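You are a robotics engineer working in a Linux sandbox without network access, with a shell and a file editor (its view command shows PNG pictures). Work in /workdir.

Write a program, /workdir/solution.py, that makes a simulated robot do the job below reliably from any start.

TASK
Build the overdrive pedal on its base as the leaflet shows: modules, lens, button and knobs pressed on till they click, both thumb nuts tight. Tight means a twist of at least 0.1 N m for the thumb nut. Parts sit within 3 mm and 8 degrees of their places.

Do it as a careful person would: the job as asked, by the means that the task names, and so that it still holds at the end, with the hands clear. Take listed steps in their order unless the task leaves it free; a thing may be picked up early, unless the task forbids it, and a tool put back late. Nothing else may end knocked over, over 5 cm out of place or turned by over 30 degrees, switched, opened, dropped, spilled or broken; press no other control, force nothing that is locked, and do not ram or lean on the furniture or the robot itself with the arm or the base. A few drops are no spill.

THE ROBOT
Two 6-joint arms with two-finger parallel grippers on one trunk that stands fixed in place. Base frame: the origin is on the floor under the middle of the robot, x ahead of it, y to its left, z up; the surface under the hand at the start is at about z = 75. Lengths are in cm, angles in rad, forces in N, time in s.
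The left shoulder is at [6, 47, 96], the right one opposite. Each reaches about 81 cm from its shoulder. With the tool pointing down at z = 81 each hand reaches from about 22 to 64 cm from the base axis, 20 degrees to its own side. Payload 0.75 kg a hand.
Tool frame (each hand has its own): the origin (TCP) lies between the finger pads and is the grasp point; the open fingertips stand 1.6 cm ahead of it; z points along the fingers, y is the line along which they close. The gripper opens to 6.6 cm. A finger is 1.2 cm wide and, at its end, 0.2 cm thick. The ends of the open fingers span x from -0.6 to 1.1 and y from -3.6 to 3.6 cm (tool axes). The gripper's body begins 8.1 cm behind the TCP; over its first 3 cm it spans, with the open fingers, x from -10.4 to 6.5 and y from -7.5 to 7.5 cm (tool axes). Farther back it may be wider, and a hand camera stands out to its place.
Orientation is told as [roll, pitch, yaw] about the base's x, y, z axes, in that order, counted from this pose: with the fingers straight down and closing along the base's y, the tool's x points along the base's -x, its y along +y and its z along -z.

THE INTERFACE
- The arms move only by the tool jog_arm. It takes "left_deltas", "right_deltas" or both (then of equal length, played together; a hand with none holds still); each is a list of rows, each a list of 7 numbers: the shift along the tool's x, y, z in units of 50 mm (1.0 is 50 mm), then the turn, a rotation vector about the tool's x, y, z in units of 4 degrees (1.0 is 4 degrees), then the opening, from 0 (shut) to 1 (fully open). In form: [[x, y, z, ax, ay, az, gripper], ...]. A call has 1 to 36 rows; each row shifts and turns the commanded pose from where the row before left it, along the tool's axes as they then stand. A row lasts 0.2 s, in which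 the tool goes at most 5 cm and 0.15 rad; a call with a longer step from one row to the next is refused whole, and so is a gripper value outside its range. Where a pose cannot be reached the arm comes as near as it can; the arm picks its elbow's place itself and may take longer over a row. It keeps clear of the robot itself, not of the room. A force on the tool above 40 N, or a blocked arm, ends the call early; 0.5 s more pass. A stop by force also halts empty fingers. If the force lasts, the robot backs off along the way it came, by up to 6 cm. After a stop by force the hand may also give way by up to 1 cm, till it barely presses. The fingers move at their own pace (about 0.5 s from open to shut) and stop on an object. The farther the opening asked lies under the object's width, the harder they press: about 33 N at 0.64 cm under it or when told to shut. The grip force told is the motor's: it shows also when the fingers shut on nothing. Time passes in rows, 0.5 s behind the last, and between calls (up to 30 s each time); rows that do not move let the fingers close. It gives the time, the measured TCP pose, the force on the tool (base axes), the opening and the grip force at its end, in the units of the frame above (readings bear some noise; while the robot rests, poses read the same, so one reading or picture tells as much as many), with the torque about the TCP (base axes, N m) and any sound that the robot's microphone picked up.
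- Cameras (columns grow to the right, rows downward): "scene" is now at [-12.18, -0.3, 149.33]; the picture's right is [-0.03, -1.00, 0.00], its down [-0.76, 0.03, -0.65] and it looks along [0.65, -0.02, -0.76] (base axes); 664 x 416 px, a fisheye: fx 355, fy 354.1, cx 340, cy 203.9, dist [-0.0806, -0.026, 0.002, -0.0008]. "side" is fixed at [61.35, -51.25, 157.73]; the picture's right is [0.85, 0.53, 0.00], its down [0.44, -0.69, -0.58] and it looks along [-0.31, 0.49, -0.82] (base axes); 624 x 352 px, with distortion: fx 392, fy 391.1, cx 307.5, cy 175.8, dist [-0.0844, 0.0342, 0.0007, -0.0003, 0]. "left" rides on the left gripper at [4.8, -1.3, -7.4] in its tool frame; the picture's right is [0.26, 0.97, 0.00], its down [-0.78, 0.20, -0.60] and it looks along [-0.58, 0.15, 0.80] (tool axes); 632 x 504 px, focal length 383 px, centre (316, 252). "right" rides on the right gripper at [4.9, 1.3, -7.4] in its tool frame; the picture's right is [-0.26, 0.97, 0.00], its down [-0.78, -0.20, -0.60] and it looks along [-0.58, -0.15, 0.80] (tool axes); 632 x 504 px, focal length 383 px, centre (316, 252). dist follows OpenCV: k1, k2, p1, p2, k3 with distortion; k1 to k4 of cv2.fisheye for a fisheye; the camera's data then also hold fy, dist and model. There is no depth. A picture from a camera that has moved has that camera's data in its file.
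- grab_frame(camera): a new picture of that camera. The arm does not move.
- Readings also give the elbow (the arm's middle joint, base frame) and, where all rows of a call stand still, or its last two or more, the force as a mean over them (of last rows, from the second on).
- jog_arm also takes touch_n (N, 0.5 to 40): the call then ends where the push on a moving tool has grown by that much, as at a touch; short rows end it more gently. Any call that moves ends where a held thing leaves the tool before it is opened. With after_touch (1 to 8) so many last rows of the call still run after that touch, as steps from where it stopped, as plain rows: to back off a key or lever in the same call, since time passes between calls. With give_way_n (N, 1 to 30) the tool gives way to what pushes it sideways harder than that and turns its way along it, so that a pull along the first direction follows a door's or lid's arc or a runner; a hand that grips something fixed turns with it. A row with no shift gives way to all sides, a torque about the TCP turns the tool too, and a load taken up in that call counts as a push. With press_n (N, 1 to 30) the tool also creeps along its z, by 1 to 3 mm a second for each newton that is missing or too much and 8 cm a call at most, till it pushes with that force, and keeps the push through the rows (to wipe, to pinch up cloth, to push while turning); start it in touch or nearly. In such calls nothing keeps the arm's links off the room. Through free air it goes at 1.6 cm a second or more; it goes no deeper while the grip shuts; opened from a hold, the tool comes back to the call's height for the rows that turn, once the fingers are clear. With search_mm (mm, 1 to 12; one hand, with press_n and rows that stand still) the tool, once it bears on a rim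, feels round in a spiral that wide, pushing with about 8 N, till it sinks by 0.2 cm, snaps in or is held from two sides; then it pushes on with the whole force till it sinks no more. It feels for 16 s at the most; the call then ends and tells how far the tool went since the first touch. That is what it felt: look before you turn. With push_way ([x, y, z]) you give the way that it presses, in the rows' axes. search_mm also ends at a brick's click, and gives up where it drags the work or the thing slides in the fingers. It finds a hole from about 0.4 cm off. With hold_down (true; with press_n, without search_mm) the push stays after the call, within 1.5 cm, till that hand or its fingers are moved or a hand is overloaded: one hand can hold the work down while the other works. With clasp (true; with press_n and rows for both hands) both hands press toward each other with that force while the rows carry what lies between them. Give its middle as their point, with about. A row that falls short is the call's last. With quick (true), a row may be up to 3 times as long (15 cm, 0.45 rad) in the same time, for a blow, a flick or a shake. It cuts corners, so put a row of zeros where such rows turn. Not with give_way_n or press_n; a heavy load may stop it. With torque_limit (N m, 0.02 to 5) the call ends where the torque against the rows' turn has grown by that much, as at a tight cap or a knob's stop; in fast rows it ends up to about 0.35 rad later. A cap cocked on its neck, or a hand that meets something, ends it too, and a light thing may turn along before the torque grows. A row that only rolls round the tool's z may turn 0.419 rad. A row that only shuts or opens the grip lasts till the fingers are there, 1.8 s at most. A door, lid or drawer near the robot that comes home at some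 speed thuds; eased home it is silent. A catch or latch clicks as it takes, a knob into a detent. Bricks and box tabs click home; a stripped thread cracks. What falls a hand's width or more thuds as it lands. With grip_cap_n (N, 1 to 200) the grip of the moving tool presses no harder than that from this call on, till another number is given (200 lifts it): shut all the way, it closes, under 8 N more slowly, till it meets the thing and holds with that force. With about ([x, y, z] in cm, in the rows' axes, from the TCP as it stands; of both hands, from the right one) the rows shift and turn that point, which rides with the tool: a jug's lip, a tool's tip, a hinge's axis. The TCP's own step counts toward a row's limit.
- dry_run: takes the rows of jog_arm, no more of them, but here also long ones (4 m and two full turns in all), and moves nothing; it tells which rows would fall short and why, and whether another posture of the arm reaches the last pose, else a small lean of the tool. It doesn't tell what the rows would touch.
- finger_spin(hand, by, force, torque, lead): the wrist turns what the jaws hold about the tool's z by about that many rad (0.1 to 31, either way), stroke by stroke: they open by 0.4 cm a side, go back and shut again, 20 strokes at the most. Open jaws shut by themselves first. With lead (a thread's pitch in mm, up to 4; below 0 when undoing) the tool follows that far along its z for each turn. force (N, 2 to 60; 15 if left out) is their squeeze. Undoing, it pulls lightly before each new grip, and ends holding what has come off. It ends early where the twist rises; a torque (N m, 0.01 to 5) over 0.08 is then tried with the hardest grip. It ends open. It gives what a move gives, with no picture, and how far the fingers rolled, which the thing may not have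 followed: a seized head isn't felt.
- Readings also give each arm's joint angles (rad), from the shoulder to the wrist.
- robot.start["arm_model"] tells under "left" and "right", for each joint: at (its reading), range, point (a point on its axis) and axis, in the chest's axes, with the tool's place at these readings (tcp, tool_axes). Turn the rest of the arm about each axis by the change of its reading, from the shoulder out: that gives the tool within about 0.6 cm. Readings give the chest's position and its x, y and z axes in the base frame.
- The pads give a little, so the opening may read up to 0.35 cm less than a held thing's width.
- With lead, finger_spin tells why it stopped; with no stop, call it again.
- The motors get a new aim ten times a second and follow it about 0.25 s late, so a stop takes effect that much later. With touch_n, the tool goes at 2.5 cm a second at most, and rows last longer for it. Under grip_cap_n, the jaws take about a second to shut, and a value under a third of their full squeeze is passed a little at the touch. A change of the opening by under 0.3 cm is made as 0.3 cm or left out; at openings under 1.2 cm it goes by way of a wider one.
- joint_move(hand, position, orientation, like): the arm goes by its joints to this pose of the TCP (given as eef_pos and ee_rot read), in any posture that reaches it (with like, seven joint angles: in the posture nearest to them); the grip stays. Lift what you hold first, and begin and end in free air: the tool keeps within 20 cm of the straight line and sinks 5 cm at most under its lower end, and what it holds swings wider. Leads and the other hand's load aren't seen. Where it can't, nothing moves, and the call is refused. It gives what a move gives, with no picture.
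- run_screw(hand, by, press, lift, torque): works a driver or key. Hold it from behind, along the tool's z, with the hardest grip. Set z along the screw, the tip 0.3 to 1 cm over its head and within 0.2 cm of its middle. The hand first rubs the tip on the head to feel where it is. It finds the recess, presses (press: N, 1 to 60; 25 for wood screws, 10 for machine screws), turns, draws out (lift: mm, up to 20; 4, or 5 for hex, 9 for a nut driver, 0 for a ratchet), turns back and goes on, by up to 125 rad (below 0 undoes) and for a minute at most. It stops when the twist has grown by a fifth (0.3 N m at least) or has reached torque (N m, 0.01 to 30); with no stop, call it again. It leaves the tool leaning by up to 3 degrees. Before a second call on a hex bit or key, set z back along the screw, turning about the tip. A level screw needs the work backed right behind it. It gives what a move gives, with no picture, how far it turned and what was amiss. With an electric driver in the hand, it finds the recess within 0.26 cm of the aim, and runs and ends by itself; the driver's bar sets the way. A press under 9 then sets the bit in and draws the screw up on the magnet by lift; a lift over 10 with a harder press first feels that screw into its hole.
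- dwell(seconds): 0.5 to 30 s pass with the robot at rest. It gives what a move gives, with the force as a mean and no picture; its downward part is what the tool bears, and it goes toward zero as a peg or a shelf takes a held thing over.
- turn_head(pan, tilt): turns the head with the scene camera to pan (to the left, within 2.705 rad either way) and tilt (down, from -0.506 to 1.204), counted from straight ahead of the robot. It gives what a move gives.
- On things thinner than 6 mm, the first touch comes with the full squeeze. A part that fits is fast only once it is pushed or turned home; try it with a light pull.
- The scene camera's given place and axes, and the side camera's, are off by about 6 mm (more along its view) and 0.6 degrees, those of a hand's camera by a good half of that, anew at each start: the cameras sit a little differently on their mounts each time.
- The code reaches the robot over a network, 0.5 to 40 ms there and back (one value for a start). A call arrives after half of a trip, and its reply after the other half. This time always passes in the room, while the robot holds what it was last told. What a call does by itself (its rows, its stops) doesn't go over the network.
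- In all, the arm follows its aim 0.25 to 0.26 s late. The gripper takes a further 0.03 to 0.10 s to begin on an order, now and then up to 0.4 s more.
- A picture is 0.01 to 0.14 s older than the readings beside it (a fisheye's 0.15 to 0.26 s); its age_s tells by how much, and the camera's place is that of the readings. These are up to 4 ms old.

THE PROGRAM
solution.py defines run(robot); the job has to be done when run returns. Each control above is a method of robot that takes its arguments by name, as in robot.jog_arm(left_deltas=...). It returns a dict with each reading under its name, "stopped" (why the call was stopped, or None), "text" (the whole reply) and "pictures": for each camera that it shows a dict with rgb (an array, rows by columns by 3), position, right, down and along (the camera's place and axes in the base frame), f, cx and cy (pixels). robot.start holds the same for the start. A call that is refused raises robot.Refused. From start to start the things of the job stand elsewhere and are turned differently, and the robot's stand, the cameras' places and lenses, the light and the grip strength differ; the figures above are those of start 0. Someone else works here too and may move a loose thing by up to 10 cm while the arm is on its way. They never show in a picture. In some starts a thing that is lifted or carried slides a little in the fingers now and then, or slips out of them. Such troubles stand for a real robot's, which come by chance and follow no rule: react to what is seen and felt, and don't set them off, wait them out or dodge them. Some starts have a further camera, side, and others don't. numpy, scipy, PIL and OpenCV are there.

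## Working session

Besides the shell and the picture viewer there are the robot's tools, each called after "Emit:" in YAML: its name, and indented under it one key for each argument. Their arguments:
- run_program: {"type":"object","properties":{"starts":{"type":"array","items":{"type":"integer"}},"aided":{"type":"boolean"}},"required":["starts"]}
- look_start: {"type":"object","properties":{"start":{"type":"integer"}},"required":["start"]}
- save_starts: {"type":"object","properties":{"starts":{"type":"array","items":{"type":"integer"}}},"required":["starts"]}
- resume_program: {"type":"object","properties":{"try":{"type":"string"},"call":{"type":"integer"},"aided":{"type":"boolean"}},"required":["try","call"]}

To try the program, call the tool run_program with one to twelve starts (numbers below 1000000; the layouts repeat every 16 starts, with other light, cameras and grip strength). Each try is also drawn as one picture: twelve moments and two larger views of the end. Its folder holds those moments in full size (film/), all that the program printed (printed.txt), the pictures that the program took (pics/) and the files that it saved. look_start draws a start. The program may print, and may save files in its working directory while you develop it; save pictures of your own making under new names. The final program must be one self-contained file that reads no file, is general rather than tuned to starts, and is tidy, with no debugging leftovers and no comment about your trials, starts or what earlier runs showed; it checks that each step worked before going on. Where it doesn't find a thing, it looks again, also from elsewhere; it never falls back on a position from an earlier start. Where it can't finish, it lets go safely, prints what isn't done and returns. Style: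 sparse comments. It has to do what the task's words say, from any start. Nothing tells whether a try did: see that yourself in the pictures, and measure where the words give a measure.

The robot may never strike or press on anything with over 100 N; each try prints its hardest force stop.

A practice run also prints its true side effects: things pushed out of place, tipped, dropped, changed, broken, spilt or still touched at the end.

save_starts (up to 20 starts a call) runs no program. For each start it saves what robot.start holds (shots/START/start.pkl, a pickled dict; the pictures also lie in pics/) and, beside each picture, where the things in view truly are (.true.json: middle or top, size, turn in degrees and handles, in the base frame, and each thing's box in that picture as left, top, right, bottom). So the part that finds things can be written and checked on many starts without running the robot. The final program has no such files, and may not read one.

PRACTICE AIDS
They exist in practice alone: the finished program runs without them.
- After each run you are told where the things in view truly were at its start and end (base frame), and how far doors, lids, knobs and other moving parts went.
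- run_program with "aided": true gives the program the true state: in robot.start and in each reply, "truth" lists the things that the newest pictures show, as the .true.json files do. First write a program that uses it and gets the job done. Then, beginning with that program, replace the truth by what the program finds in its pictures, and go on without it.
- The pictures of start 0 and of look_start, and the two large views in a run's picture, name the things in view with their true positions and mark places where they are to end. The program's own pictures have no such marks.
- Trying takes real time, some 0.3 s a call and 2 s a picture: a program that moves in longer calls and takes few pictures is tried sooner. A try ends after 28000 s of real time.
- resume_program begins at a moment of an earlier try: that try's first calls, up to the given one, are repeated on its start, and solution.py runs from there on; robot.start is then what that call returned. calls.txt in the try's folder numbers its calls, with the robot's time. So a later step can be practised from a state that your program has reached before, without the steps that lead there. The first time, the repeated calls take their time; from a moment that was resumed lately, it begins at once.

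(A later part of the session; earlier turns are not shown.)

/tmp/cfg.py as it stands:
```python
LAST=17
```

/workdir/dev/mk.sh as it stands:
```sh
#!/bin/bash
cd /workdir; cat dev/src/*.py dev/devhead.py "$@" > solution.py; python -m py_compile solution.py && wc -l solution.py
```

Emit:
run_program:
  starts: [91,92,93,94,95,96,97,98,99,100,101,102]
  aided: true

```text
start 91: the program ran to its end; ended at 1847 s after 1123 calls; force stops 0; side effects: none; picture: runs/044_start91/film.png
truly, at the start (base frame, cm): block battery middle [37.7, -22.1, 76.7], turned -93.0 degrees; long spacer middle [37.1, 29.1, 76.8], turned -86.0 degrees; long spacer middle [45.9, 33.6, 76.8], turned -29.0 degrees; pedal circuit board middle [52.0, 0.0, 78.8], turned -90.0 degrees; short spacer middle [25.7, -4.6, 75.8], turned 7.0 degrees; short spacer middle [40.6, 24.5, 76.7], turned -34.0 degrees; pedal cover middle [51.8, 25.5, 78.2], turned -90.0 degrees; tone module middle [53.8, -21.0, 76.6], turned -82.0 degrees; tone module middle [52.0, -32.3, 76.5], turned 55.0 degrees; tone module middle [53.8, -16.0, 76.6], turned -87.0 degrees; thumb nut middle [53.6, -12.9, 76.5], turned -92.0 degrees; thumb nut middle [52.7, -27.7, 76.5], turned 124.0 degrees; lamp lens middle [42.4, -15.0, 76.4], turned 150.0 degrees; foot button middle [44.4, -34.1, 76.5], turned -157.0 degrees; pedal knob middle [47.7, -16.0, 76.8], turned -90.0 degrees; pedal knob middle [42.1, -19.6, 76.8], turned -58.0 degrees
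truly, at the end (base frame, cm): block battery middle [42.6, -0.1, 77.2], turned -90.0 degrees; long spacer middle [42.7, 9.5, 77.3], turned -102.0 degrees; long spacer middle [42.7, -9.5, 77.3], turned -26.0 degrees; pedal circuit board middle [42.7, 0.0, 80.2], turned -90.0 degrees; short spacer middle [25.7, -4.6, 75.8], turned 7.0 degrees; short spacer middle [40.6, 24.5, 76.7], turned -34.0 degrees; pedal cover middle [51.8, 25.5, 78.2], turned -90.0 degrees; tone module middle [53.8, -21.0, 76.6], turned -82.0 degrees; tone module middle [52.0, -32.3, 76.5], turned 57.0 degrees; tone module middle [53.8, -16.0, 76.6], turned -87.0 degrees; thumb nut middle [53.6, -12.9, 76.5], turned -92.0 degrees; thumb nut middle [52.7, -27.7, 76.5], turned 124.0 degrees; lamp lens middle [42.4, -15.0, 76.4], turned 150.0 degrees; foot button middle [44.4, -34.1, 76.5], turned -157.0 degrees; pedal knob middle [47.7, -16.0, 76.8], turned -90.0 degrees; pedal knob middle [42.1, -19.6, 76.8], turned -58.0 degrees
Trying again, as the board went missing.
Trying again, as a board was not found.
Trying again, as a board was not found.
Trying again, as a board was not found.
Trying again, as a board was not found.
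Trying again, as a board was not found.
Trying again, as a board was not found.
Trying again, as a board was not found.
Trying again, as a board was not found.
Trying again, as a board was not found.
Trying again, as a board was not found.
Stopped: a board was not found. Not done: board, red module, yellow module, blue module, short spacer, short spacer, cover, nut, nut, button, lens, knob, knob, knob.
2048 s; cpu 247 MB 299

start 92: the program ran to its end; ended at 1929 s after 1156 calls; force stops 0; side effects: none; picture: runs/044_start92/film.png
truly, at the start (base frame, cm): block battery middle [43.5, -21.3, 76.7], turned -165.0 degrees; long spacer middle [39.7, 32.8, 76.8], turned -4.0 degrees; long spacer middle [46.3, 34.0, 76.8], turned -52.0 degrees; pedal circuit board middle [57.0, 10.0, 78.8], turned -90.0 degrees; short spacer middle [36.7, 8.9, 75.6], turned -133.0 degrees; short spacer middle [49.1, 35.2, 76.7], turned 170.0 degrees; pedal cover middle [55.8, 34.4, 78.2], turned -98.0 degrees; tone module middle [56.9, -11.2, 76.5], turned -137.0 degrees; tone module middle [56.9, -17.9, 76.5], turned -69.0 degrees; tone module middle [58.8, -6.0, 76.6], turned -87.0 degrees; thumb nut middle [50.6, -7.6, 76.5], turned 178.0 degrees; thumb nut middle [47.4, -11.0, 76.5], turned -90.0 degrees; foot button middle [54.0, -29.1, 76.5], turned -160.0 degrees; pedal knob middle [52.8, -15.2, 76.8], turned 180.0 degrees; pedal knob middle [49.2, -20.9, 76.8], turned 25.0 degrees; pedal knob middle [48.2, -14.7, 76.8], turned 46.0 degrees
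truly, at the end (base frame, cm): block battery middle [47.6, 10.0, 77.2], turned -90.0 degrees; long spacer middle [47.7, 0.6, 77.3], turned -15.0 degrees; long spacer middle [47.6, 19.5, 77.3], turned -84.0 degrees; pedal circuit board middle [53.5, 9.6, 77.9], turned -90.0 degrees; short spacer middle [36.7, 8.9, 75.6], turned -133.0 degrees; short spacer middle [49.1, 35.2, 76.7], turned 170.0 degrees; pedal cover middle [55.8, 34.4, 78.2], turned -98.0 degrees; tone module middle [56.9, -11.2, 76.5], turned -138.0 degrees; tone module middle [56.9, -17.9, 76.5], turned -70.0 degrees; tone module middle [58.8, -6.0, 76.6], turned -87.0 degrees; thumb nut middle [50.6, -7.6, 76.5], turned 178.0 degrees; thumb nut middle [47.4, -11.0, 76.5], turned -90.0 degrees; foot button middle [54.0, -29.1, 76.5], turned -160.0 degrees; pedal knob middle [52.8, -15.2, 76.8], turned 180.0 degrees; pedal knob middle [49.2, -20.9, 76.8], turned 25.0 degrees; pedal knob middle [48.2, -14.7, 76.8], turned 46.0 degrees
Trying again, as the long spacer went missing.
Trying again, as the board went missing.
Trying again, as a board was not found.
Trying again, as a board was not found.
Trying again, as a board was not found.
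Trying again, as a board was not found.
Trying again, as a board was not found.
Trying again, as a board was not found.
Trying again, as a board was not found.
Trying again, as a board was not found.
Trying again, as a board was not found.
Trying again, as a board was not found.
Stopped: a board was not found. Not done: board, red module, yellow module, blue module, short spacer, short spacer, cover, nut, nut, button, lens, knob, knob, knob.
2119 s; cpu 305 MB 268

start 93: the program ran to its end; ended at 2222 s after 1240 calls; force stops 0; side effects: none; picture: runs/044_start93/film.png
truly, at the start (base frame, cm): block battery middle [39.3, -17.5, 76.7], turned -77.0 degrees; long spacer middle [34.1, 14.5, 76.8], turned 149.0 degrees; long spacer middle [46.8, 34.1, 76.8], turned -89.0 degrees; pedal circuit board middle [52.0, 10.0, 78.8], turned -90.0 degrees; short spacer middle [33.8, 25.5, 76.7], turned -98.0 degrees; short spacer middle [50.2, 25.4, 76.7], turned 109.0 degrees; pedal cover middle [44.0, 42.6, 78.2], turned 160.0 degrees; tone module middle [52.4, -12.4, 76.5], turned 144.0 degrees; tone module middle [50.0, -20.1, 76.5], turned 177.0 degrees; tone module middle [53.4, -7.6, 76.5], turned -100.0 degrees; thumb nut middle [44.0, -20.9, 76.5], turned -132.0 degrees; thumb nut middle [44.0, -9.2, 76.5], turned -82.0 degrees; lamp lens middle [53.8, -21.0, 76.4], turned -90.0 degrees; foot button middle [47.7, -26.7, 76.5], turned -77.0 degrees; pedal knob middle [45.8, -5.4, 76.8], turned 6.0 degrees; pedal knob middle [47.7, -11.4, 76.8], turned -90.0 degrees
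truly, at the end (base frame, cm): block battery middle [42.8, 9.9, 77.2], turned -90.0 degrees; long spacer middle [42.8, 19.4, 77.3], turned 148.0 degrees; long spacer middle [42.8, 0.4, 77.3], turned -146.0 degrees; pedal circuit board middle [42.8, 10.0, 80.2], turned -90.0 degrees; short spacer middle [42.8, 0.4, 79.2], turned -130.0 degrees; short spacer middle [42.8, 19.4, 79.2], turned 69.0 degrees; pedal cover middle [42.8, 9.9, 78.7], turned -90.0 degrees; tone module middle [42.8, 14.7, 79.2], turned 90.0 degrees; tone module middle [42.8, 11.3, 79.2], turned 90.0 degrees; tone module middle [42.8, 6.8, 79.2], turned -90.0 degrees; thumb nut middle [42.8, 0.4, 81.0], turned -151.0 degrees; thumb nut middle [42.8, 19.4, 81.0], turned -105.0 degrees; lamp lens middle [42.8, 6.5, 80.9], turned -22.0 degrees; foot button middle [42.8, 3.6, 81.9], turned 121.0 degrees; pedal knob middle [42.8, 16.4, 81.4], turned 24.0 degrees; pedal knob middle [42.8, 13.0, 81.4], turned -49.0 degrees
Trying again, as the long spacer went missing.
Trying again, as the red module did not click.
Trying again, as the yellow module did not click.
Trying again, as the short spacer went missing.
Trying again, as the button went missing.
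Trying again, as the lens went missing.
The pedal is built.
3414 s; cpu 223 MB 275

start 94: the program ran to its end; ended at 1952 s after 1162 calls; force stops 0; side effects: none; picture: runs/044_start94/film.png
truly, at the start (base frame, cm): block battery middle [35.5, -15.9, 76.7], turned 49.0 degrees; long spacer middle [31.9, 15.6, 75.6], turned 70.0 degrees; long spacer middle [41.2, 17.4, 76.8], turned -123.0 degrees; pedal circuit board middle [52.0, 0.0, 78.8], turned -90.0 degrees; short spacer middle [35.1, 21.5, 76.7], turned 142.0 degrees; short spacer middle [49.6, 18.7, 76.7], turned -45.0 degrees; pedal cover middle [45.7, 33.0, 78.2], turned 159.0 degrees; tone module middle [42.9, -21.2, 76.5], turned -19.0 degrees; tone module middle [43.1, -25.7, 76.5], turned 102.0 degrees; tone module middle [47.0, -32.3, 76.5], turned -163.0 degrees; thumb nut middle [42.4, -16.0, 76.5], turned -90.0 degrees; thumb nut middle [48.9, -14.1, 76.5], turned 44.0 degrees; lamp lens middle [50.1, -30.4, 76.4], turned 22.0 degrees; foot button middle [52.8, -37.8, 76.5], turned 48.0 degrees; pedal knob middle [53.0, -25.8, 76.8], turned 48.0 degrees; pedal knob middle [49.8, -21.7, 76.8], turned -178.0 degrees
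truly, at the end (base frame, cm): block battery middle [42.6, -0.1, 77.2], turned -90.0 degrees; long spacer middle [42.7, -9.6, 77.3], turned -10.0 degrees; long spacer middle [42.7, 9.5, 77.3], turned -165.0 degrees; pedal circuit board middle [42.7, -0.1, 80.2], turned -90.0 degrees; short spacer middle [35.1, 21.5, 76.7], turned 142.0 degrees; short spacer middle [49.6, 18.7, 76.7], turned -45.0 degrees; pedal cover middle [45.7, 33.0, 78.2], turned 159.0 degrees; tone module middle [42.9, -21.2, 76.5], turned -19.0 degrees; tone module middle [43.1, -25.7, 76.5], turned 103.0 degrees; tone module middle [47.0, -32.3, 76.5], turned -163.0 degrees; thumb nut middle [42.4, -16.0, 76.5], turned -90.0 degrees; thumb nut middle [48.9, -14.1, 76.5], turned 44.0 degrees; lamp lens middle [50.1, -30.4, 76.4], turned 22.0 degrees; foot button middle [52.8, -37.8, 76.5], turned 48.0 degrees; pedal knob middle [53.0, -25.8, 76.8], turned 48.0 degrees; pedal knob middle [49.8, -21.7, 76.8], turned -178.0 degrees
Trying again, as the board went missing.
Trying again, as a board was not found.
Trying again, as a board was not found.
Trying again, as a board was not found.
Trying again, as a board was not found.
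Trying again, as a board was not found.
Trying again, as a board was not found.
Trying again, as a board was not found.
Trying again, as a board was not found.
Trying again, as a board was not found.
Trying again, as a board was not found.
Stopped: a board was not found. Not done: board, red module, yellow module, blue module, short spacer, short spacer, cover, nut, nut, button, lens, knob, knob, knob.
2111 s; cpu 258 MB 299

start 95: the program ran to its end; ended at 3406 s after 1816 calls; force stops 0; side effects: none; picture: runs/044_start95/film.png
truly, at the start (base frame, cm): block battery middle [41.0, -20.7, 76.7], turned 46.0 degrees; long spacer middle [29.1, 35.1, 75.9], turned 39.0 degrees; long spacer middle [49.9, 29.2, 76.8], turned 144.0 degrees; pedal circuit board middle [52.0, 15.0, 78.8], turned -90.0 degrees; short spacer middle [37.2, 17.9, 76.7], turned 105.0 degrees; short spacer middle [41.9, 38.2, 76.7], turned 134.0 degrees; pedal cover middle [50.9, 44.7, 78.2], turned -81.0 degrees; tone module middle [52.6, -7.8, 76.5], turned -62.0 degrees; tone module middle [53.8, -11.0, 76.6], turned -96.0 degrees; tone module middle [53.8, -1.0, 76.6], turned -87.0 degrees; thumb nut middle [46.4, -6.2, 76.5], turned 55.0 degrees; thumb nut middle [47.1, -2.5, 76.5], turned -119.0 degrees; lamp lens middle [50.9, -14.1, 76.4], turned 78.0 degrees; foot button middle [47.9, -20.9, 76.5], turned 163.0 degrees; pedal knob middle [43.0, -0.2, 76.8], turned 179.0 degrees; pedal knob middle [42.5, -10.7, 76.8], turned 90.0 degrees
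truly, at the end (base frame, cm): block battery middle [41.4, -20.9, 76.7], turned 46.0 degrees; long spacer middle [27.1, 35.5, 75.9], turned 58.0 degrees; long spacer middle [43.1, 24.3, 77.3], turned 65.0 degrees; pedal circuit board middle [52.5, 14.7, 78.8], turned -90.0 degrees; short spacer middle [37.7, 17.7, 76.7], turned 105.0 degrees; short spacer middle [42.4, 38.0, 76.7], turned 134.0 degrees; pedal cover middle [51.4, 44.4, 78.2], turned -81.0 degrees; tone module middle [53.0, -8.1, 76.5], turned -63.0 degrees; tone module middle [54.2, -11.3, 76.6], turned -96.0 degrees; tone module middle [54.2, -1.3, 76.6], turned -87.0 degrees; thumb nut middle [46.8, -6.4, 76.5], turned 55.0 degrees; thumb nut middle [47.5, -2.7, 76.5], turned -119.0 degrees; foot button middle [48.3, -21.1, 76.5], turned 163.0 degrees; pedal knob middle [43.4, -0.4, 76.8], turned 179.0 degrees; pedal knob middle [42.9, -10.9, 76.8], turned 89.0 degrees; pedal knob middle [48.1, -12.0, 76.8], turned -90.0 degrees
Trying again, as the long spacer went missing.
Trying again, as a long spacer was not found.
Trying again, as the long spacer did not go in.
Trying again, as the long spacer did not go in.
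Trying again, as the long spacer did not go in.
Trying again, as the long spacer did not go in.
Trying again, as the long spacer did not go in.
Trying again, as the long spacer did not go in.
Trying again, as the long spacer did not go in.
Trying again, as the long spacer did not go in.
Trying again, as the long spacer did not go in.
Stopped: the long spacer did not go in. Not done: long spacer, long spacer, battery, board, red module, yellow module, blue module, short spacer, short spacer, cover, nut, nut, button, lens, knob, knob, knob.
7651 s; cpu 214 MB 276

start 96: the program ran to its end; ended at 2018 s after 1147 calls; force stops 1, the hardest at 41 N; side effects: none; picture: runs/044_start96/film.png
truly, at the start (base frame, cm): block battery middle [35.0, -25.1, 76.7], turned -85.0 degrees; long spacer middle [34.1, 17.0, 76.8], turned 104.0 degrees; long spacer middle [40.4, 36.5, 76.8], turned 125.0 degrees; pedal circuit board middle [52.0, 5.0, 78.8], turned -90.0 degrees; short spacer middle [37.0, 15.4, 76.7], turned -59.0 degrees; short spacer middle [46.1, 34.3, 76.7], turned -54.0 degrees; pedal cover middle [51.8, 30.5, 78.2], turned -90.0 degrees; tone module middle [53.4, -18.2, 76.5], turned 93.0 degrees; tone module middle [53.8, -21.0, 76.6], turned -96.0 degrees; tone module middle [44.3, -25.2, 76.5], turned 1.0 degrees; thumb nut middle [44.2, -15.0, 76.5], turned -47.0 degrees; thumb nut middle [53.7, -14.7, 76.5], turned 18.0 degrees; lamp lens middle [42.5, -19.2, 76.4], turned -23.0 degrees; foot button middle [44.3, -31.6, 76.5], turned 173.0 degrees; pedal knob middle [49.5, -10.4, 76.8], turned 159.0 degrees; pedal knob middle [48.5, -15.8, 76.8], turned 88.0 degrees
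truly, at the end (base frame, cm): block battery middle [42.7, 5.0, 77.2], turned -89.0 degrees; long spacer middle [42.8, 14.6, 77.3], turned 105.0 degrees; long spacer middle [42.8, -4.5, 77.3], turned 104.0 degrees; pedal circuit board middle [42.8, 5.1, 80.2], turned -90.0 degrees; short spacer middle [42.8, 14.6, 79.3], turned -110.0 degrees; short spacer middle [42.8, -4.4, 79.3], turned -137.0 degrees; pedal cover middle [51.8, 30.5, 78.2], turned -90.0 degrees; tone module middle [42.8, 9.8, 79.2], turned -91.0 degrees; tone module middle [42.8, 6.4, 79.2], turned -90.0 degrees; tone module middle [42.8, 1.9, 79.2], turned -91.0 degrees; thumb nut middle [44.2, -15.0, 76.5], turned -47.0 degrees; thumb nut middle [53.7, -14.7, 76.5], turned 18.0 degrees; lamp lens middle [42.5, -19.2, 76.4], turned -23.0 degrees; foot button middle [44.3, -31.6, 76.5], turned 173.0 degrees; pedal knob middle [49.5, -10.4, 76.8], turned 159.0 degrees; pedal knob middle [48.5, -15.8, 76.8], turned 88.0 degrees
Trying again, as the red module did not click.
Trying again, as the blue module did not click.
Trying again, as the blue module did not click.
Trying again, as the short spacer went missing.
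Trying again, as the short spacer was not caught.
Trying again, as the short spacer was not caught.
Trying again, as the short spacer went missing.
Trying again, as the short spacer went missing.
Trying again, as the short spacer went missing.
Trying again, as the short spacer went missing.
Trying again, as the short spacer went missing.
Trying again, as a short spacer was not found.
Trying again, as no grip reaches the short spacer.
Trying again, as no grip reaches the short spacer.
Stopped: no grip reaches the short spacer. Not done: short spacer, cover, nut, nut, button, lens, knob, knob, knob.
2757 s; cpu 375 MB 277

start 97: the program ran to its end; ended at 2039 s after 1221 calls; force stops 0; side effects: none; picture: runs/044_start97/film.png
truly, at the start (base frame, cm): block battery middle [34.5, -15.7, 76.7], turned -109.0 degrees; long spacer middle [36.1, 5.0, 76.8], turned 135.0 degrees; long spacer middle [45.6, 24.1, 76.8], turned 106.0 degrees; pedal circuit board middle [52.0, 0.0, 78.8], turned -90.0 degrees; short spacer middle [32.0, 15.6, 75.8], turned 136.0 degrees; short spacer middle [46.5, 14.1, 76.7], turned -64.0 degrees; pedal cover middle [51.8, 25.5, 78.2], turned -90.0 degrees; tone module middle [53.0, -12.6, 76.5], turned 72.0 degrees; tone module middle [51.1, -21.0, 76.5], turned 54.0 degrees; tone module middle [45.0, -30.2, 76.5], turned 65.0 degrees; thumb nut middle [48.8, -12.7, 76.5], turned 79.0 degrees; thumb nut middle [42.7, -26.0, 76.5], turned 17.0 degrees; lamp lens middle [53.8, -31.0, 76.4], turned -90.0 degrees; foot button middle [44.1, -35.2, 76.5], turned -169.0 degrees; pedal knob middle [52.9, -25.6, 76.8], turned 111.0 degrees; pedal knob middle [53.8, -17.4, 76.8], turned -93.0 degrees
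truly, at the end (base frame, cm): block battery middle [42.7, 0.0, 77.2], turned -89.0 degrees; long spacer middle [42.7, 9.5, 77.3], turned 138.0 degrees; long spacer middle [42.7, -9.5, 77.3], turned 103.0 degrees; pedal circuit board middle [42.7, -0.1, 80.2], turned -90.0 degrees; short spacer middle [32.0, 15.6, 75.8], turned 136.0 degrees; short spacer middle [46.5, 14.1, 76.7], turned -64.0 degrees; pedal cover middle [51.8, 25.5, 78.2], turned -90.0 degrees; tone module middle [53.0, -12.6, 76.5], turned 73.0 degrees; tone module middle [51.1, -21.0, 76.5], turned 55.0 degrees; tone module middle [45.0, -30.2, 76.5], turned 65.0 degrees; thumb nut middle [48.8, -12.7, 76.5], turned 79.0 degrees; thumb nut middle [42.7, -26.0, 76.5], turned 17.0 degrees; lamp lens middle [53.8, -31.0, 76.4], turned -90.0 degrees; foot button middle [44.1, -35.2, 76.5], turned -169.0 degrees; pedal knob middle [52.9, -25.6, 76.8], turned 111.0 degrees; pedal knob middle [53.8, -17.4, 76.8], turned -93.0 degrees
Trying again, as the right fingers were not made out.
Trying again, as the battery went missing.
Trying again, as the board went missing.
Trying again, as a board was not found.
Trying again, as a board was not found.
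Trying again, as a board was not found.
Trying again, as a board was not found.
Trying again, as a board was not found.
Trying again, as a board was not found.
Trying again, as a board was not found.
Trying again, as a board was not found.
Trying again, as a board was not found.
Trying again, as a board was not found.
Stopped: a board was not found. Not done: board, red module, yellow module, blue module, short spacer, short spacer, cover, nut, nut, button, lens, knob, knob, knob.
2214 s; cpu 289 MB 270

start 98: the program ran to its end; ended at 1921 s after 1142 calls; force stops 0; side effects: none; picture: runs/044_start98/film.png
truly, at the start (base frame, cm): block battery middle [42.6, -28.4, 76.7], turned -29.0 degrees; long spacer middle [33.9, 18.5, 75.9], turned 102.0 degrees; long spacer middle [56.0, 20.2, 76.8], turned 2.0 degrees; pedal circuit board middle [57.0, 0.0, 78.8], turned -90.0 degrees; short spacer middle [41.4, 16.1, 76.7], turned -50.0 degrees; short spacer middle [52.6, 20.7, 76.7], turned -135.0 degrees; pedal cover middle [47.4, 32.6, 78.2], turned 23.0 degrees; tone module middle [53.4, -19.4, 76.5], turned -99.0 degrees; tone module middle [57.3, -16.4, 76.5], turned -157.0 degrees; tone module middle [47.9, -29.6, 76.5], turned -26.0 degrees; thumb nut middle [47.4, -16.0, 76.5], turned -90.0 degrees; thumb nut middle [51.9, -23.1, 76.5], turned -42.0 degrees; lamp lens middle [57.0, -22.6, 76.4], turned 149.0 degrees; foot button middle [48.8, -36.4, 76.5], turned 146.0 degrees; pedal knob middle [52.8, -13.7, 76.8], turned -5.0 degrees; pedal knob middle [58.1, -25.8, 76.8], turned -179.0 degrees
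truly, at the end (base frame, cm): block battery middle [47.6, -0.1, 77.2], turned -90.0 degrees; long spacer middle [47.7, -9.6, 77.3], turned 97.0 degrees; long spacer middle [47.7, 9.4, 77.3], turned -38.0 degrees; pedal circuit board middle [43.6, 0.8, 77.5], turned -87.0 degrees; short spacer middle [41.4, 16.1, 76.7], turned -50.0 degrees; short spacer middle [52.6, 20.7, 76.7], turned -135.0 degrees; pedal cover middle [47.4, 32.6, 78.2], turned 23.0 degrees; tone module middle [53.4, -19.4, 76.5], turned -102.0 degrees; tone module middle [57.3, -16.4, 76.5], turned -158.0 degrees; tone module middle [47.9, -29.6, 76.5], turned -27.0 degrees; thumb nut middle [47.4, -16.0, 76.5], turned -90.0 degrees; thumb nut middle [51.9, -23.1, 76.5], turned -42.0 degrees; lamp lens middle [57.0, -22.6, 76.4], turned 149.0 degrees; foot button middle [48.8, -36.4, 76.5], turned 146.0 degrees; pedal knob middle [52.8, -13.7, 76.8], turned -5.0 degrees; pedal knob middle [58.1, -25.8, 76.8], turned -179.0 degrees
Trying again, as the board went missing.
Trying again, as a board was not found.
Trying again, as a board was not found.
Trying again, as a board was not found.
Trying again, as a board was not found.
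Trying again, as a board was not found.
Trying again, as a board was not found.
Trying again, as a board was not found.
Trying again, as a board was not found.
Trying again, as a board was not found.
Trying again, as a board was not found.
Stopped: a board was not found. Not done: board, red module, yellow module, blue module, short spacer, short spacer, cover, nut, nut, button, lens, knob, knob, knob.
2141 s; cpu 302 MB 298

start 99: the program ran to its end; ended at 2064 s after 1232 calls; force stops 0; side effects: none; picture: runs/044_start99/film.png
truly, at the start (base frame, cm): block battery middle [39.9, -28.9, 76.7], turned 50.0 degrees; long spacer middle [36.1, 26.8, 76.8], turned 136.0 degrees; long spacer middle [50.8, 18.3, 76.8], turned -155.0 degrees; pedal circuit board middle [52.0, 0.0, 78.8], turned -90.0 degrees; short spacer middle [31.4, 8.8, 75.8], turned -115.0 degrees; short spacer middle [53.4, 33.4, 76.7], turned -9.0 degrees; pedal cover middle [46.3, 33.8, 78.2], turned -86.0 degrees; tone module middle [53.2, -12.8, 76.5], turned -155.0 degrees; tone module middle [53.8, -26.0, 76.6], turned -96.0 degrees; tone module middle [53.8, -16.0, 76.6], turned -87.0 degrees; thumb nut middle [43.1, -17.2, 76.5], turned -170.0 degrees; thumb nut middle [42.4, -21.0, 76.5], turned -90.0 degrees; lamp lens middle [53.8, -31.0, 76.4], turned -90.0 degrees; foot button middle [50.3, -38.4, 76.5], turned 47.0 degrees; pedal knob middle [47.7, -16.0, 76.8], turned -90.0 degrees; pedal knob middle [47.7, -21.4, 76.8], turned -90.0 degrees
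truly, at the end (base frame, cm): block battery middle [42.6, -0.1, 77.2], turned -90.0 degrees; long spacer middle [42.7, -9.6, 77.3], turned 138.0 degrees; long spacer middle [42.7, 9.4, 77.3], turned -168.0 degrees; pedal circuit board middle [42.6, -0.1, 80.2], turned -90.0 degrees; short spacer middle [42.6, -9.6, 79.2], turned -65.0 degrees; pedal cover middle [42.6, 0.0, 78.7], turned -90.0 degrees; tone module middle [42.6, 4.6, 79.2], turned 90.0 degrees; tone module middle [42.6, 1.2, 79.2], turned -90.0 degrees; tone module middle [42.6, -3.3, 79.2], turned -90.0 degrees; thumb nut middle [42.7, 9.4, 81.0], turned 75.0 degrees; thumb nut middle [42.7, -9.6, 81.0], turned -95.0 degrees; foot button middle [42.6, -6.5, 81.9], turned 105.0 degrees; pedal knob middle [42.6, 6.3, 81.4], turned -75.0 degrees; pedal knob middle [42.6, 2.9, 81.4], turned -76.0 degrees; pedal knob middle [42.6, -0.5, 81.4], turned 24.0 degrees; letter middle [46.8, -55.0, 75.2], turned -178.0 degrees
truly, parts that move: adding machine zero key slides from 0 (shut) to 3 (open) mm: -0 at the start, -0 to -0 on the way, -0 at the end; adding machine one key slides from 0 (shut) to 3 (open) mm: -0 at the start, -0 to -0 on the way, -0 at the end; label printer print key slides from 0 (shut) to 3 (open) mm: -0 at the start, -0 to -0 on the way, -0 at the end
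Trying again, as the red module did not click.
Trying again, as the short spacer went missing.
Trying again, as the cover went missing.
Trying again, as the nut went missing.
Trying again, as the button went missing.
Trying again, as the knob went missing.
Trying again, as the knob went missing.
The pedal is built.
3023 s; cpu 241 MB 278

start 100: the program ran to its end; ended at 1892 s after 1150 calls; force stops 0; side effects: none; picture: runs/044_start100/film.png
truly, at the start (base frame, cm): block battery middle [40.8, -12.0, 76.7], turned -11.0 degrees; long spacer middle [37.3, 27.6, 75.9], turned 138.0 degrees; long spacer middle [59.2, 19.3, 76.8], turned 2.0 degrees; pedal circuit board middle [57.0, 5.0, 78.8], turned -90.0 degrees; short spacer middle [41.8, 24.8, 76.7], turned 12.0 degrees; short spacer middle [53.7, 20.0, 76.7], turned 57.0 degrees; pedal cover middle [58.9, 34.1, 78.2], turned 14.0 degrees; tone module middle [57.2, -24.1, 76.5], turned -145.0 degrees; tone module middle [57.6, -15.1, 76.5], turned 36.0 degrees; tone module middle [56.4, -9.3, 76.5], turned -8.0 degrees; thumb nut middle [47.4, -11.0, 76.5], turned -90.0 degrees; thumb nut middle [47.4, -16.0, 76.5], turned -90.0 degrees; lamp lens middle [48.1, -27.0, 76.4], turned 137.0 degrees; foot button middle [48.9, -32.6, 76.5], turned 159.0 degrees; pedal knob middle [52.7, -11.0, 76.8], turned -90.0 degrees; pedal knob middle [52.7, -16.4, 76.8], turned -90.0 degrees
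truly, at the end (base frame, cm): block battery middle [47.6, 5.1, 77.2], turned -90.0 degrees; long spacer middle [47.6, -4.5, 77.3], turned 95.0 degrees; long spacer middle [47.7, 14.6, 77.3], turned -45.0 degrees; pedal circuit board middle [47.7, 5.1, 80.2], turned -90.0 degrees; short spacer middle [41.8, 24.8, 76.7], turned 12.0 degrees; short spacer middle [53.7, 20.0, 76.7], turned 57.0 degrees; pedal cover middle [58.9, 34.1, 78.2], turned 14.0 degrees; tone module middle [57.2, -24.1, 76.5], turned -146.0 degrees; tone module middle [57.6, -15.1, 76.5], turned 37.0 degrees; tone module middle [56.4, -9.3, 76.5], turned -8.0 degrees; thumb nut middle [47.4, -11.0, 76.5], turned -90.0 degrees; thumb nut middle [47.4, -16.0, 76.5], turned -90.0 degrees; lamp lens middle [48.1, -27.0, 76.4], turned 137.0 degrees; foot button middle [48.9, -32.6, 76.5], turned 159.0 degrees; pedal knob middle [52.7, -11.0, 76.8], turned -90.0 degrees; pedal knob middle [52.7, -16.4, 76.8], turned -90.0 degrees
Trying again, as the battery went missing.
Trying again, as the board went missing.
Trying again, as a board was not found.
Trying again, as a board was not found.
Trying again, as a board was not found.
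Trying again, as a board was not found.
Trying again, as a board was not found.
Trying again, as a board was not found.
Trying again, as a board was not found.
Trying again, as a board was not found.
Trying again, as a board was not found.
Trying again, as a board was not found.
Stopped: a board was not found. Not done: board, red module, yellow module, blue module, short spacer, short spacer, cover, nut, nut, button, lens, knob, knob, knob.
2115 s; cpu 262 MB 268

start 101: the program ran to its end; ended at 2015 s after 1193 calls; force stops 0; side effects: none; picture: runs/044_start101/film.png
truly, at the start (base frame, cm): block battery middle [35.2, -13.8, 76.7], turned -59.0 degrees; long spacer middle [37.6, 9.1, 76.8], turned 128.0 degrees; long spacer middle [50.9, 12.8, 76.8], turned 28.0 degrees; pedal circuit board middle [52.0, 0.0, 78.8], turned -90.0 degrees; short spacer middle [32.3, 9.5, 75.8], turned 94.0 degrees; short spacer middle [57.5, 13.9, 75.6], turned 84.0 degrees; pedal cover middle [40.9, 31.7, 78.2], turned -21.0 degrees; tone module middle [52.9, -21.6, 76.5], turned 136.0 degrees; tone module middle [53.8, -26.0, 76.6], turned -96.0 degrees; tone module middle [49.3, -17.2, 76.5], turned 93.0 degrees; thumb nut middle [42.4, -16.0, 76.5], turned -90.0 degrees; thumb nut middle [45.7, -14.0, 76.5], turned -119.0 degrees; lamp lens middle [49.4, -24.5, 76.4], turned 92.0 degrees; foot button middle [44.9, -38.2, 76.5], turned -38.0 degrees; pedal knob middle [44.1, -30.9, 76.8], turned 80.0 degrees; pedal knob middle [47.7, -21.4, 76.8], turned -90.0 degrees
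truly, at the end (base frame, cm): block battery middle [42.7, -0.2, 77.6], turned -91.0 degrees; long spacer middle [42.6, -9.5, 77.3], turned 170.0 degrees; long spacer middle [42.6, 9.6, 77.3], turned 29.0 degrees; pedal circuit board middle [42.6, 0.1, 80.5], turned -90.0 degrees; short spacer middle [32.3, 9.5, 75.8], turned 94.0 degrees; short spacer middle [57.5, 13.9, 75.6], turned 84.0 degrees; pedal cover middle [40.9, 31.7, 78.2], turned -21.0 degrees; tone module middle [52.9, -21.6, 76.5], turned 137.0 degrees; tone module middle [53.8, -26.0, 76.6], turned -96.0 degrees; tone module middle [49.3, -17.2, 76.5], turned 94.0 degrees; thumb nut middle [42.4, -16.0, 76.5], turned -90.0 degrees; thumb nut middle [45.7, -14.0, 76.5], turned -119.0 degrees; lamp lens middle [49.4, -24.5, 76.4], turned 92.0 degrees; foot button middle [44.9, -38.2, 76.5], turned -38.0 degrees; pedal knob middle [44.1, -30.9, 76.8], turned 80.0 degrees; pedal knob middle [47.7, -21.4, 76.8], turned -90.0 degrees
Trying again, as the board went missing.
Trying again, as a board was not found.
Trying again, as a board was not found.
Trying again, as a board was not found.
Trying again, as a board was not found.
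Trying again, as a board was not found.
Trying again, as a board was not found.
Trying again, as a board was not found.
Trying again, as a board was not found.
Trying again, as a board was not found.
Trying again, as a board was not found.
Stopped: a board was not found. Not done: board, red module, yellow module, blue module, short spacer, short spacer, cover, nut, nut, button, lens, knob, knob, knob.
2187 s; cpu 267 MB 291

start 102: the program ran to its end; ended at 1840 s after 1136 calls; force stops 0; side effects: none; picture: runs/044_start102/film.png
truly, at the start (base frame, cm): block battery middle [42.3, -11.9, 76.7], turned 95.0 degrees; long spacer middle [38.4, 20.8, 76.8], turned 51.0 degrees; long spacer middle [38.3, -0.3, 76.8], turned 36.0 degrees; pedal circuit board middle [57.0, 10.0, 78.8], turned -90.0 degrees; short spacer middle [36.5, 8.6, 75.6], turned 94.0 degrees; pedal cover middle [59.4, 41.9, 78.2], turned 93.0 degrees; tone module middle [48.2, -15.8, 76.5], turned -143.0 degrees; tone module middle [51.7, -17.4, 76.5], turned -61.0 degrees; tone module middle [58.1, -4.4, 76.5], turned 95.0 degrees; thumb nut middle [54.8, -4.1, 76.5], turned 93.0 degrees; thumb nut middle [47.6, -5.3, 76.5], turned 58.0 degrees; lamp lens middle [52.8, -7.8, 76.4], turned -98.0 degrees; foot button middle [56.4, -31.0, 76.5], turned 121.0 degrees; pedal knob middle [53.7, -11.9, 76.8], turned 10.0 degrees; pedal knob middle [47.7, -22.0, 76.8], turned 178.0 degrees; pedal knob middle [48.9, -10.5, 76.8], turned -43.0 degrees
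truly, at the end (base frame, cm): block battery middle [47.7, 10.0, 77.2], turned -91.0 degrees; long spacer middle [47.7, 19.5, 77.3], turned 51.0 degrees; long spacer middle [47.7, 0.5, 77.3], turned 50.0 degrees; pedal circuit board middle [47.7, 10.0, 80.2], turned -90.0 degrees; short spacer middle [36.5, 8.6, 75.6], turned 94.0 degrees; short spacer middle [49.9, 37.3, 76.7], turned -149.0 degrees; pedal cover middle [59.4, 41.9, 78.2], turned 93.0 degrees; tone module middle [48.2, -15.8, 76.5], turned -144.0 degrees; tone module middle [51.7, -17.4, 76.5], turned -62.0 degrees; tone module middle [58.1, -4.4, 76.5], turned 96.0 degrees; thumb nut middle [54.8, -4.1, 76.5], turned 93.0 degrees; thumb nut middle [47.6, -5.3, 76.5], turned 58.0 degrees; lamp lens middle [52.8, -7.8, 76.4], turned -98.0 degrees; foot button middle [56.4, -31.0, 76.5], turned 121.0 degrees; pedal knob middle [53.7, -11.9, 76.8], turned 10.0 degrees; pedal knob middle [47.7, -22.0, 76.8], turned 178.0 degrees
Trying again, as the board went missing.
Trying again, as a board was not found.
Trying again, as a board was not found.
Trying again, as a board was not found.
Trying again, as a board was not found.
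Trying again, as a board was not found.
Trying again, as a board was not found.
Trying again, as a board was not found.
Trying again, as a board was not found.
Trying again, as a board was not found.
Trying again, as a board was not found.
Stopped: a board was not found. Not done: board, red module, yellow module, blue module, short spacer, short spacer, cover, nut, nut, button, lens, knob, knob, knob.
2053 s; cpu 247 MB 268
```

```bash
cd /workdir; wc -l dev/src/*.py; cat dev/go.sh; cat dev/x7.py; cat dev/x1.py; cat dev/devhead.py
```

```text
   230 dev/src/a_geom.py
   164 dev/src/b_parts.py
   305 dev/src/c_vision.py
   289 dev/src/d_arm.py
   338 dev/src/e_bench.py
   206 dev/src/f_find.py
   168 dev/src/g_plan.py
   137 dev/src/h_work.py
   410 dev/src/i_build.py
  2247 total
#!/bin/bash
# go.sh LAST [run ck] [tail]
cd /workdir; echo "LAST=$1" > /tmp/cfg.py
if [ -n "$2" ]; then d=$(ls -d runs/$2* | tail -1); echo "RESUME='/workdir/$d/ck_$3.pkl'" >> /tmp/cfg.py; grep "CHECKPOINT $3 " $d/log.txt; echo $d; fi
dev/mk.sh /tmp/cfg.py ${4:-dev/x1.py}
INSPECT, SEEN = (), []
_run, _carry, _ready = run, Builder.carry_out, Builder.get_ready
def carry_out(self, step):
    _carry(self, step); i = STEPS.index(step) + 1
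    if i in INSPECT and i not in SEEN: SEEN.append(i); log('INSPECT'); self.inspect()
    checkpoint(self, str(i), done=i)
def get_ready(self):
    _ready(self); checkpoint(self, '0')
Builder.carry_out, Builder.get_ready = carry_out, get_ready
@guarded
def run(robot):
    if 'RESUME' not in globals():
        del STEPS[LAST:]
        return _run(Rec(robot))
    b, e = restore(RESUME, robot)
    for step in STEPS[e.get('done', 0):LAST]:
        b.persist(lambda: b.carry_out(step), 12)
import random, zlib
_play, _travel, DROPPED, RNG = Arm.play, Bench.travel, set(), random.Random()
CHANCE = dict(board=0.7, cover=0.5, nut=0.35, lens=0.5, knob=0.25, button=0.4, battery=0.2)
def travel(self, arm, T, opening=None):
    arm.drop_at = None
    if not DROPPED: DROPPED.add(0); RNG.seed(zlib.crc32(os.getcwd().encode()))
    if arm.held and id(arm.held) not in DROPPED:
        DROPPED.add(id(arm.held))
        if RNG.random() < CHANCE.get(arm.held.kind, 0.15): arm.drop_at = RNG.choice((5, 6, 6, 7, 7, 9, -1, -1))
    try: return _travel(self, arm, T, opening)
    finally: arm.drop_at = None
def play(self, poses, aim, **o):
    k = getattr(self, 'drop_at', None)
    if k and self.held:
        k = RNG.randint(5, max(len(poses) - 3, 5)) if k < 0 else k
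        if len(poses) > k:
            self.drop_at, thing = None, self.held
            _play(self, poses[:k], self.refine(poses[k - 1], self.aim, lambda q: self.chain(q)[0]))
            log('INJECT drop', thing.kind, k, len(poses), thing.centre)
            self.held = None; self.grip(min(self.width + 1.2, 6.6)); self.grip(0)
            raise Lost(thing)
    return _play(self, poses, aim, **o)
Arm.play, Bench.travel = play, travel
INSPECT, SEEN = (), []
_run, _carry, _ready = run, Builder.carry_out, Builder.get_ready
def carry_out(self, step):
    _carry(self, step); i = STEPS.index(step) + 1
    if i in INSPECT and i not in SEEN: SEEN.append(i); log('INSPECT'); self.inspect()
    checkpoint(self, str(i), done=i)
def get_ready(self):
    _ready(self); checkpoint(self, '0')
Builder.carry_out, Builder.get_ready = carry_out, get_ready
@guarded
def run(robot):
    if 'RESUME' not in globals():
        del STEPS[LAST:]
        return _run(Rec(robot))
    b, e = restore(RESUME, robot)
    for step in STEPS[e.get('done', 0):LAST]:
        b.persist(lambda: b.carry_out(step), 12)


# ==== DEV
import pickle, time, traceback, os
np.set_printoptions(precision=2, suppress=True, linewidth=200)
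LOGF = None
SHOTS = []
MOVES = []
T0 = time.time()
def log(*a):
    global LOGF
    if LOGF is None: LOGF = open('log.txt', 'w')
    print(f'[{time.time()-T0:.0f} c{Rec.n} p{len(SHOTS)}]', *[round(float(x), 2) if isinstance(x, (float, np.floating)) else x for x in a], file=LOGF, flush=True)
class Rec:
    n = 0; truth = None
    def __init__(s, r): s.r = r; s.start = r.start; s.Refused = r.Refused; Rec.truth = r.start.get('truth')
    def __getattr__(s, k):
        if k.startswith('__') or k == 'r': raise AttributeError(k)
        def f(**kw):
            o = getattr(s.r, k)(**kw); Rec.n += 1
            if o.get('truth'): Rec.truth = o['truth']
            extra = [l for l in o['text'].split('\n') if not l.startswith(('clock', 'left_', 'right_', 'chest', 'head pan', 'truth', 'stops so far')) and 'joints allow' not in l]
            if k != 'grab_frame' and (o.get('stopped') or any(l.strip() for l in extra)): log('  <', k, {a: b for a, b in kw.items() if 'deltas' not in a}, o.get('stopped'), ' / '.join(extra)[:400])
            return o
        return f
_look = Bench.look
def look(self, arm, picture=None):
    v = _look(self, arm, picture)
    cv2.imwrite(f'im{len(SHOTS):04d}.png', v.rgb[..., ::-1])
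    SHOTS.append(dict(arm=arm.name, q=arm.q, slack=arm.slack, width=arm.width, pose=v.pose, view=v, truth=Rec.truth, call=Rec.n, balance=v.balance, mount=arm.mount,
        other=(self.other(arm).tool(), self.other(arm).width), things=[(t.kind, t.pose) for t in self.things], held=[(a.name, a.held.kind, a.hold) for a in self.arms if a.held]))
    for s in SHOTS[:-4]:
        if 'view' in s: s['final'] = s.pop('view').pose
    return v
Bench.look = look
def dump():
    pickle.dump(MOVES, open('moves.pkl', 'wb'))
    pickle.dump([{**{k: v for k, v in s.items() if k != 'view'}, **({'final': s['view'].pose} if 'view' in s else {})} for s in SHOTS], open('shots.pkl', 'wb'))
def describe(m):
    out=[]
    for P in (m.source, m.target):
        T=P@inv(m.hold);out.append(f'({T[0,3]:.1f},{T[1,3]:.1f}) yaw {np.arctan2(-T[1,0],-T[0,0])/DEG:.0f} pitch {-np.arcsin(T[2,0])/DEG:.0f} st {m.arm.stretch(T):.1f}')
    return ' -> '.join(out)+f' w {m.width} open {m.opening:.1f} hold {m.hold[:3,3].round(2)}'
VERBOSE=False
import sys, types, io
def _named():
    d={('s',k):v for k,v in SHAPES.items()};d.update({('k',k):v for k,v in KINDS.items()});d.update({('o',k):v.oriented for k,v in KINDS.items()});d.update({('p',i):v for i,v in enumerate(STEPS)});d.update({('g',k):globals()[k] for k in('BASE','RAILS','PEG','PLATE','NEST','TRUNK')});return d
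class _P(pickle.Pickler):
    def persistent_id(s,o):
        if isinstance(o,Rec): return ('r',0)
        if isinstance(o,(View,Fit,Stop)): return ('n',getattr(o,'seated',None))
        if isinstance(o,type) and o.__name__ in globals() and globals()[o.__name__] is o: return ('c',o.__name__)
        if isinstance(o,(Shape,Kind,Step)):
            for k,v in _named().items():
                if v is o: return k
def checkpoint(b,name,**extra):
    _P(open(f'ck_{name}.pkl','wb')).dump((Rec.n,b,extra));log('CHECKPOINT',name,'call',Rec.n);dump()
def restore(path,robot):
    rec=Rec(robot)
    class U(pickle.Unpickler):
        def persistent_load(s,k): return rec if k[0]=='r' else types.SimpleNamespace(seated=k[1]) if k[0]=='n' else globals()[k[1]] if k[0]=='c' else _named()[tuple(k)]
    Rec.n,b,extra=U(open(path,'rb')).load();b.__class__=globals().get('Builder',Worker)
    for t in b.things:
        if 'sort' not in t.__dict__:
            t.sort=KINDS.get(t.kind);t.step=None
            if t.fitted: t.step=min((s for s in STEPS if s.kind==t.kind),key=lambda s:norm(b.place_of(s)[:3,3]-t.pose[:3,3]));t.pose=b.place_of(t.step)
    if 'failed' not in b.__dict__: b.failed=[];b.trying=None;b.things.append(Thing('trunk',shift(*b.arms[0].shoulder*(1,0,1)),TRUNK))
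    for a in b.arms:
        a.popped = False
        if 'gain' not in a.__dict__: a.gain=0.5;a.clicked=False;a.clasp=a.width
    return b,extra
def truth(*names):
    return [(t['name'][-12:],t['centre'],t.get('yaw'),t.get('tilt'),t.get('foot_top_z')) for t in Rec.truth or [] if any(n in t['name'] for n in names)]
def guarded(f):
    def run(robot):
        global T0; T0 = time.time()
        try: f(robot)
        except Exception: log(traceback.format_exc()); print(traceback.format_exc()[-400:])
        dump(); import resource; print(round(time.time() - T0), 's; cpu', round(time.process_time()), 'MB', resource.getrusage(0).ru_maxrss // 1000)
    return run
NAMES = dict(battery='battery', board='board', cover='cover', nut='nut', lens='lens', button='button', knob='knob')
def where(thing):
    n = 'module' if 'module' in thing.kind else thing.kind
    c = [t for t in Rec.truth or [] if n in t['name'] and 'centre' in t]
    if not c: return None
    t = min(c, key=lambda t: norm(np.array(t['centre']) - thing.centre))
    return ('T', t['centre'], t.get('yaw'), t.get('tilt'))
```

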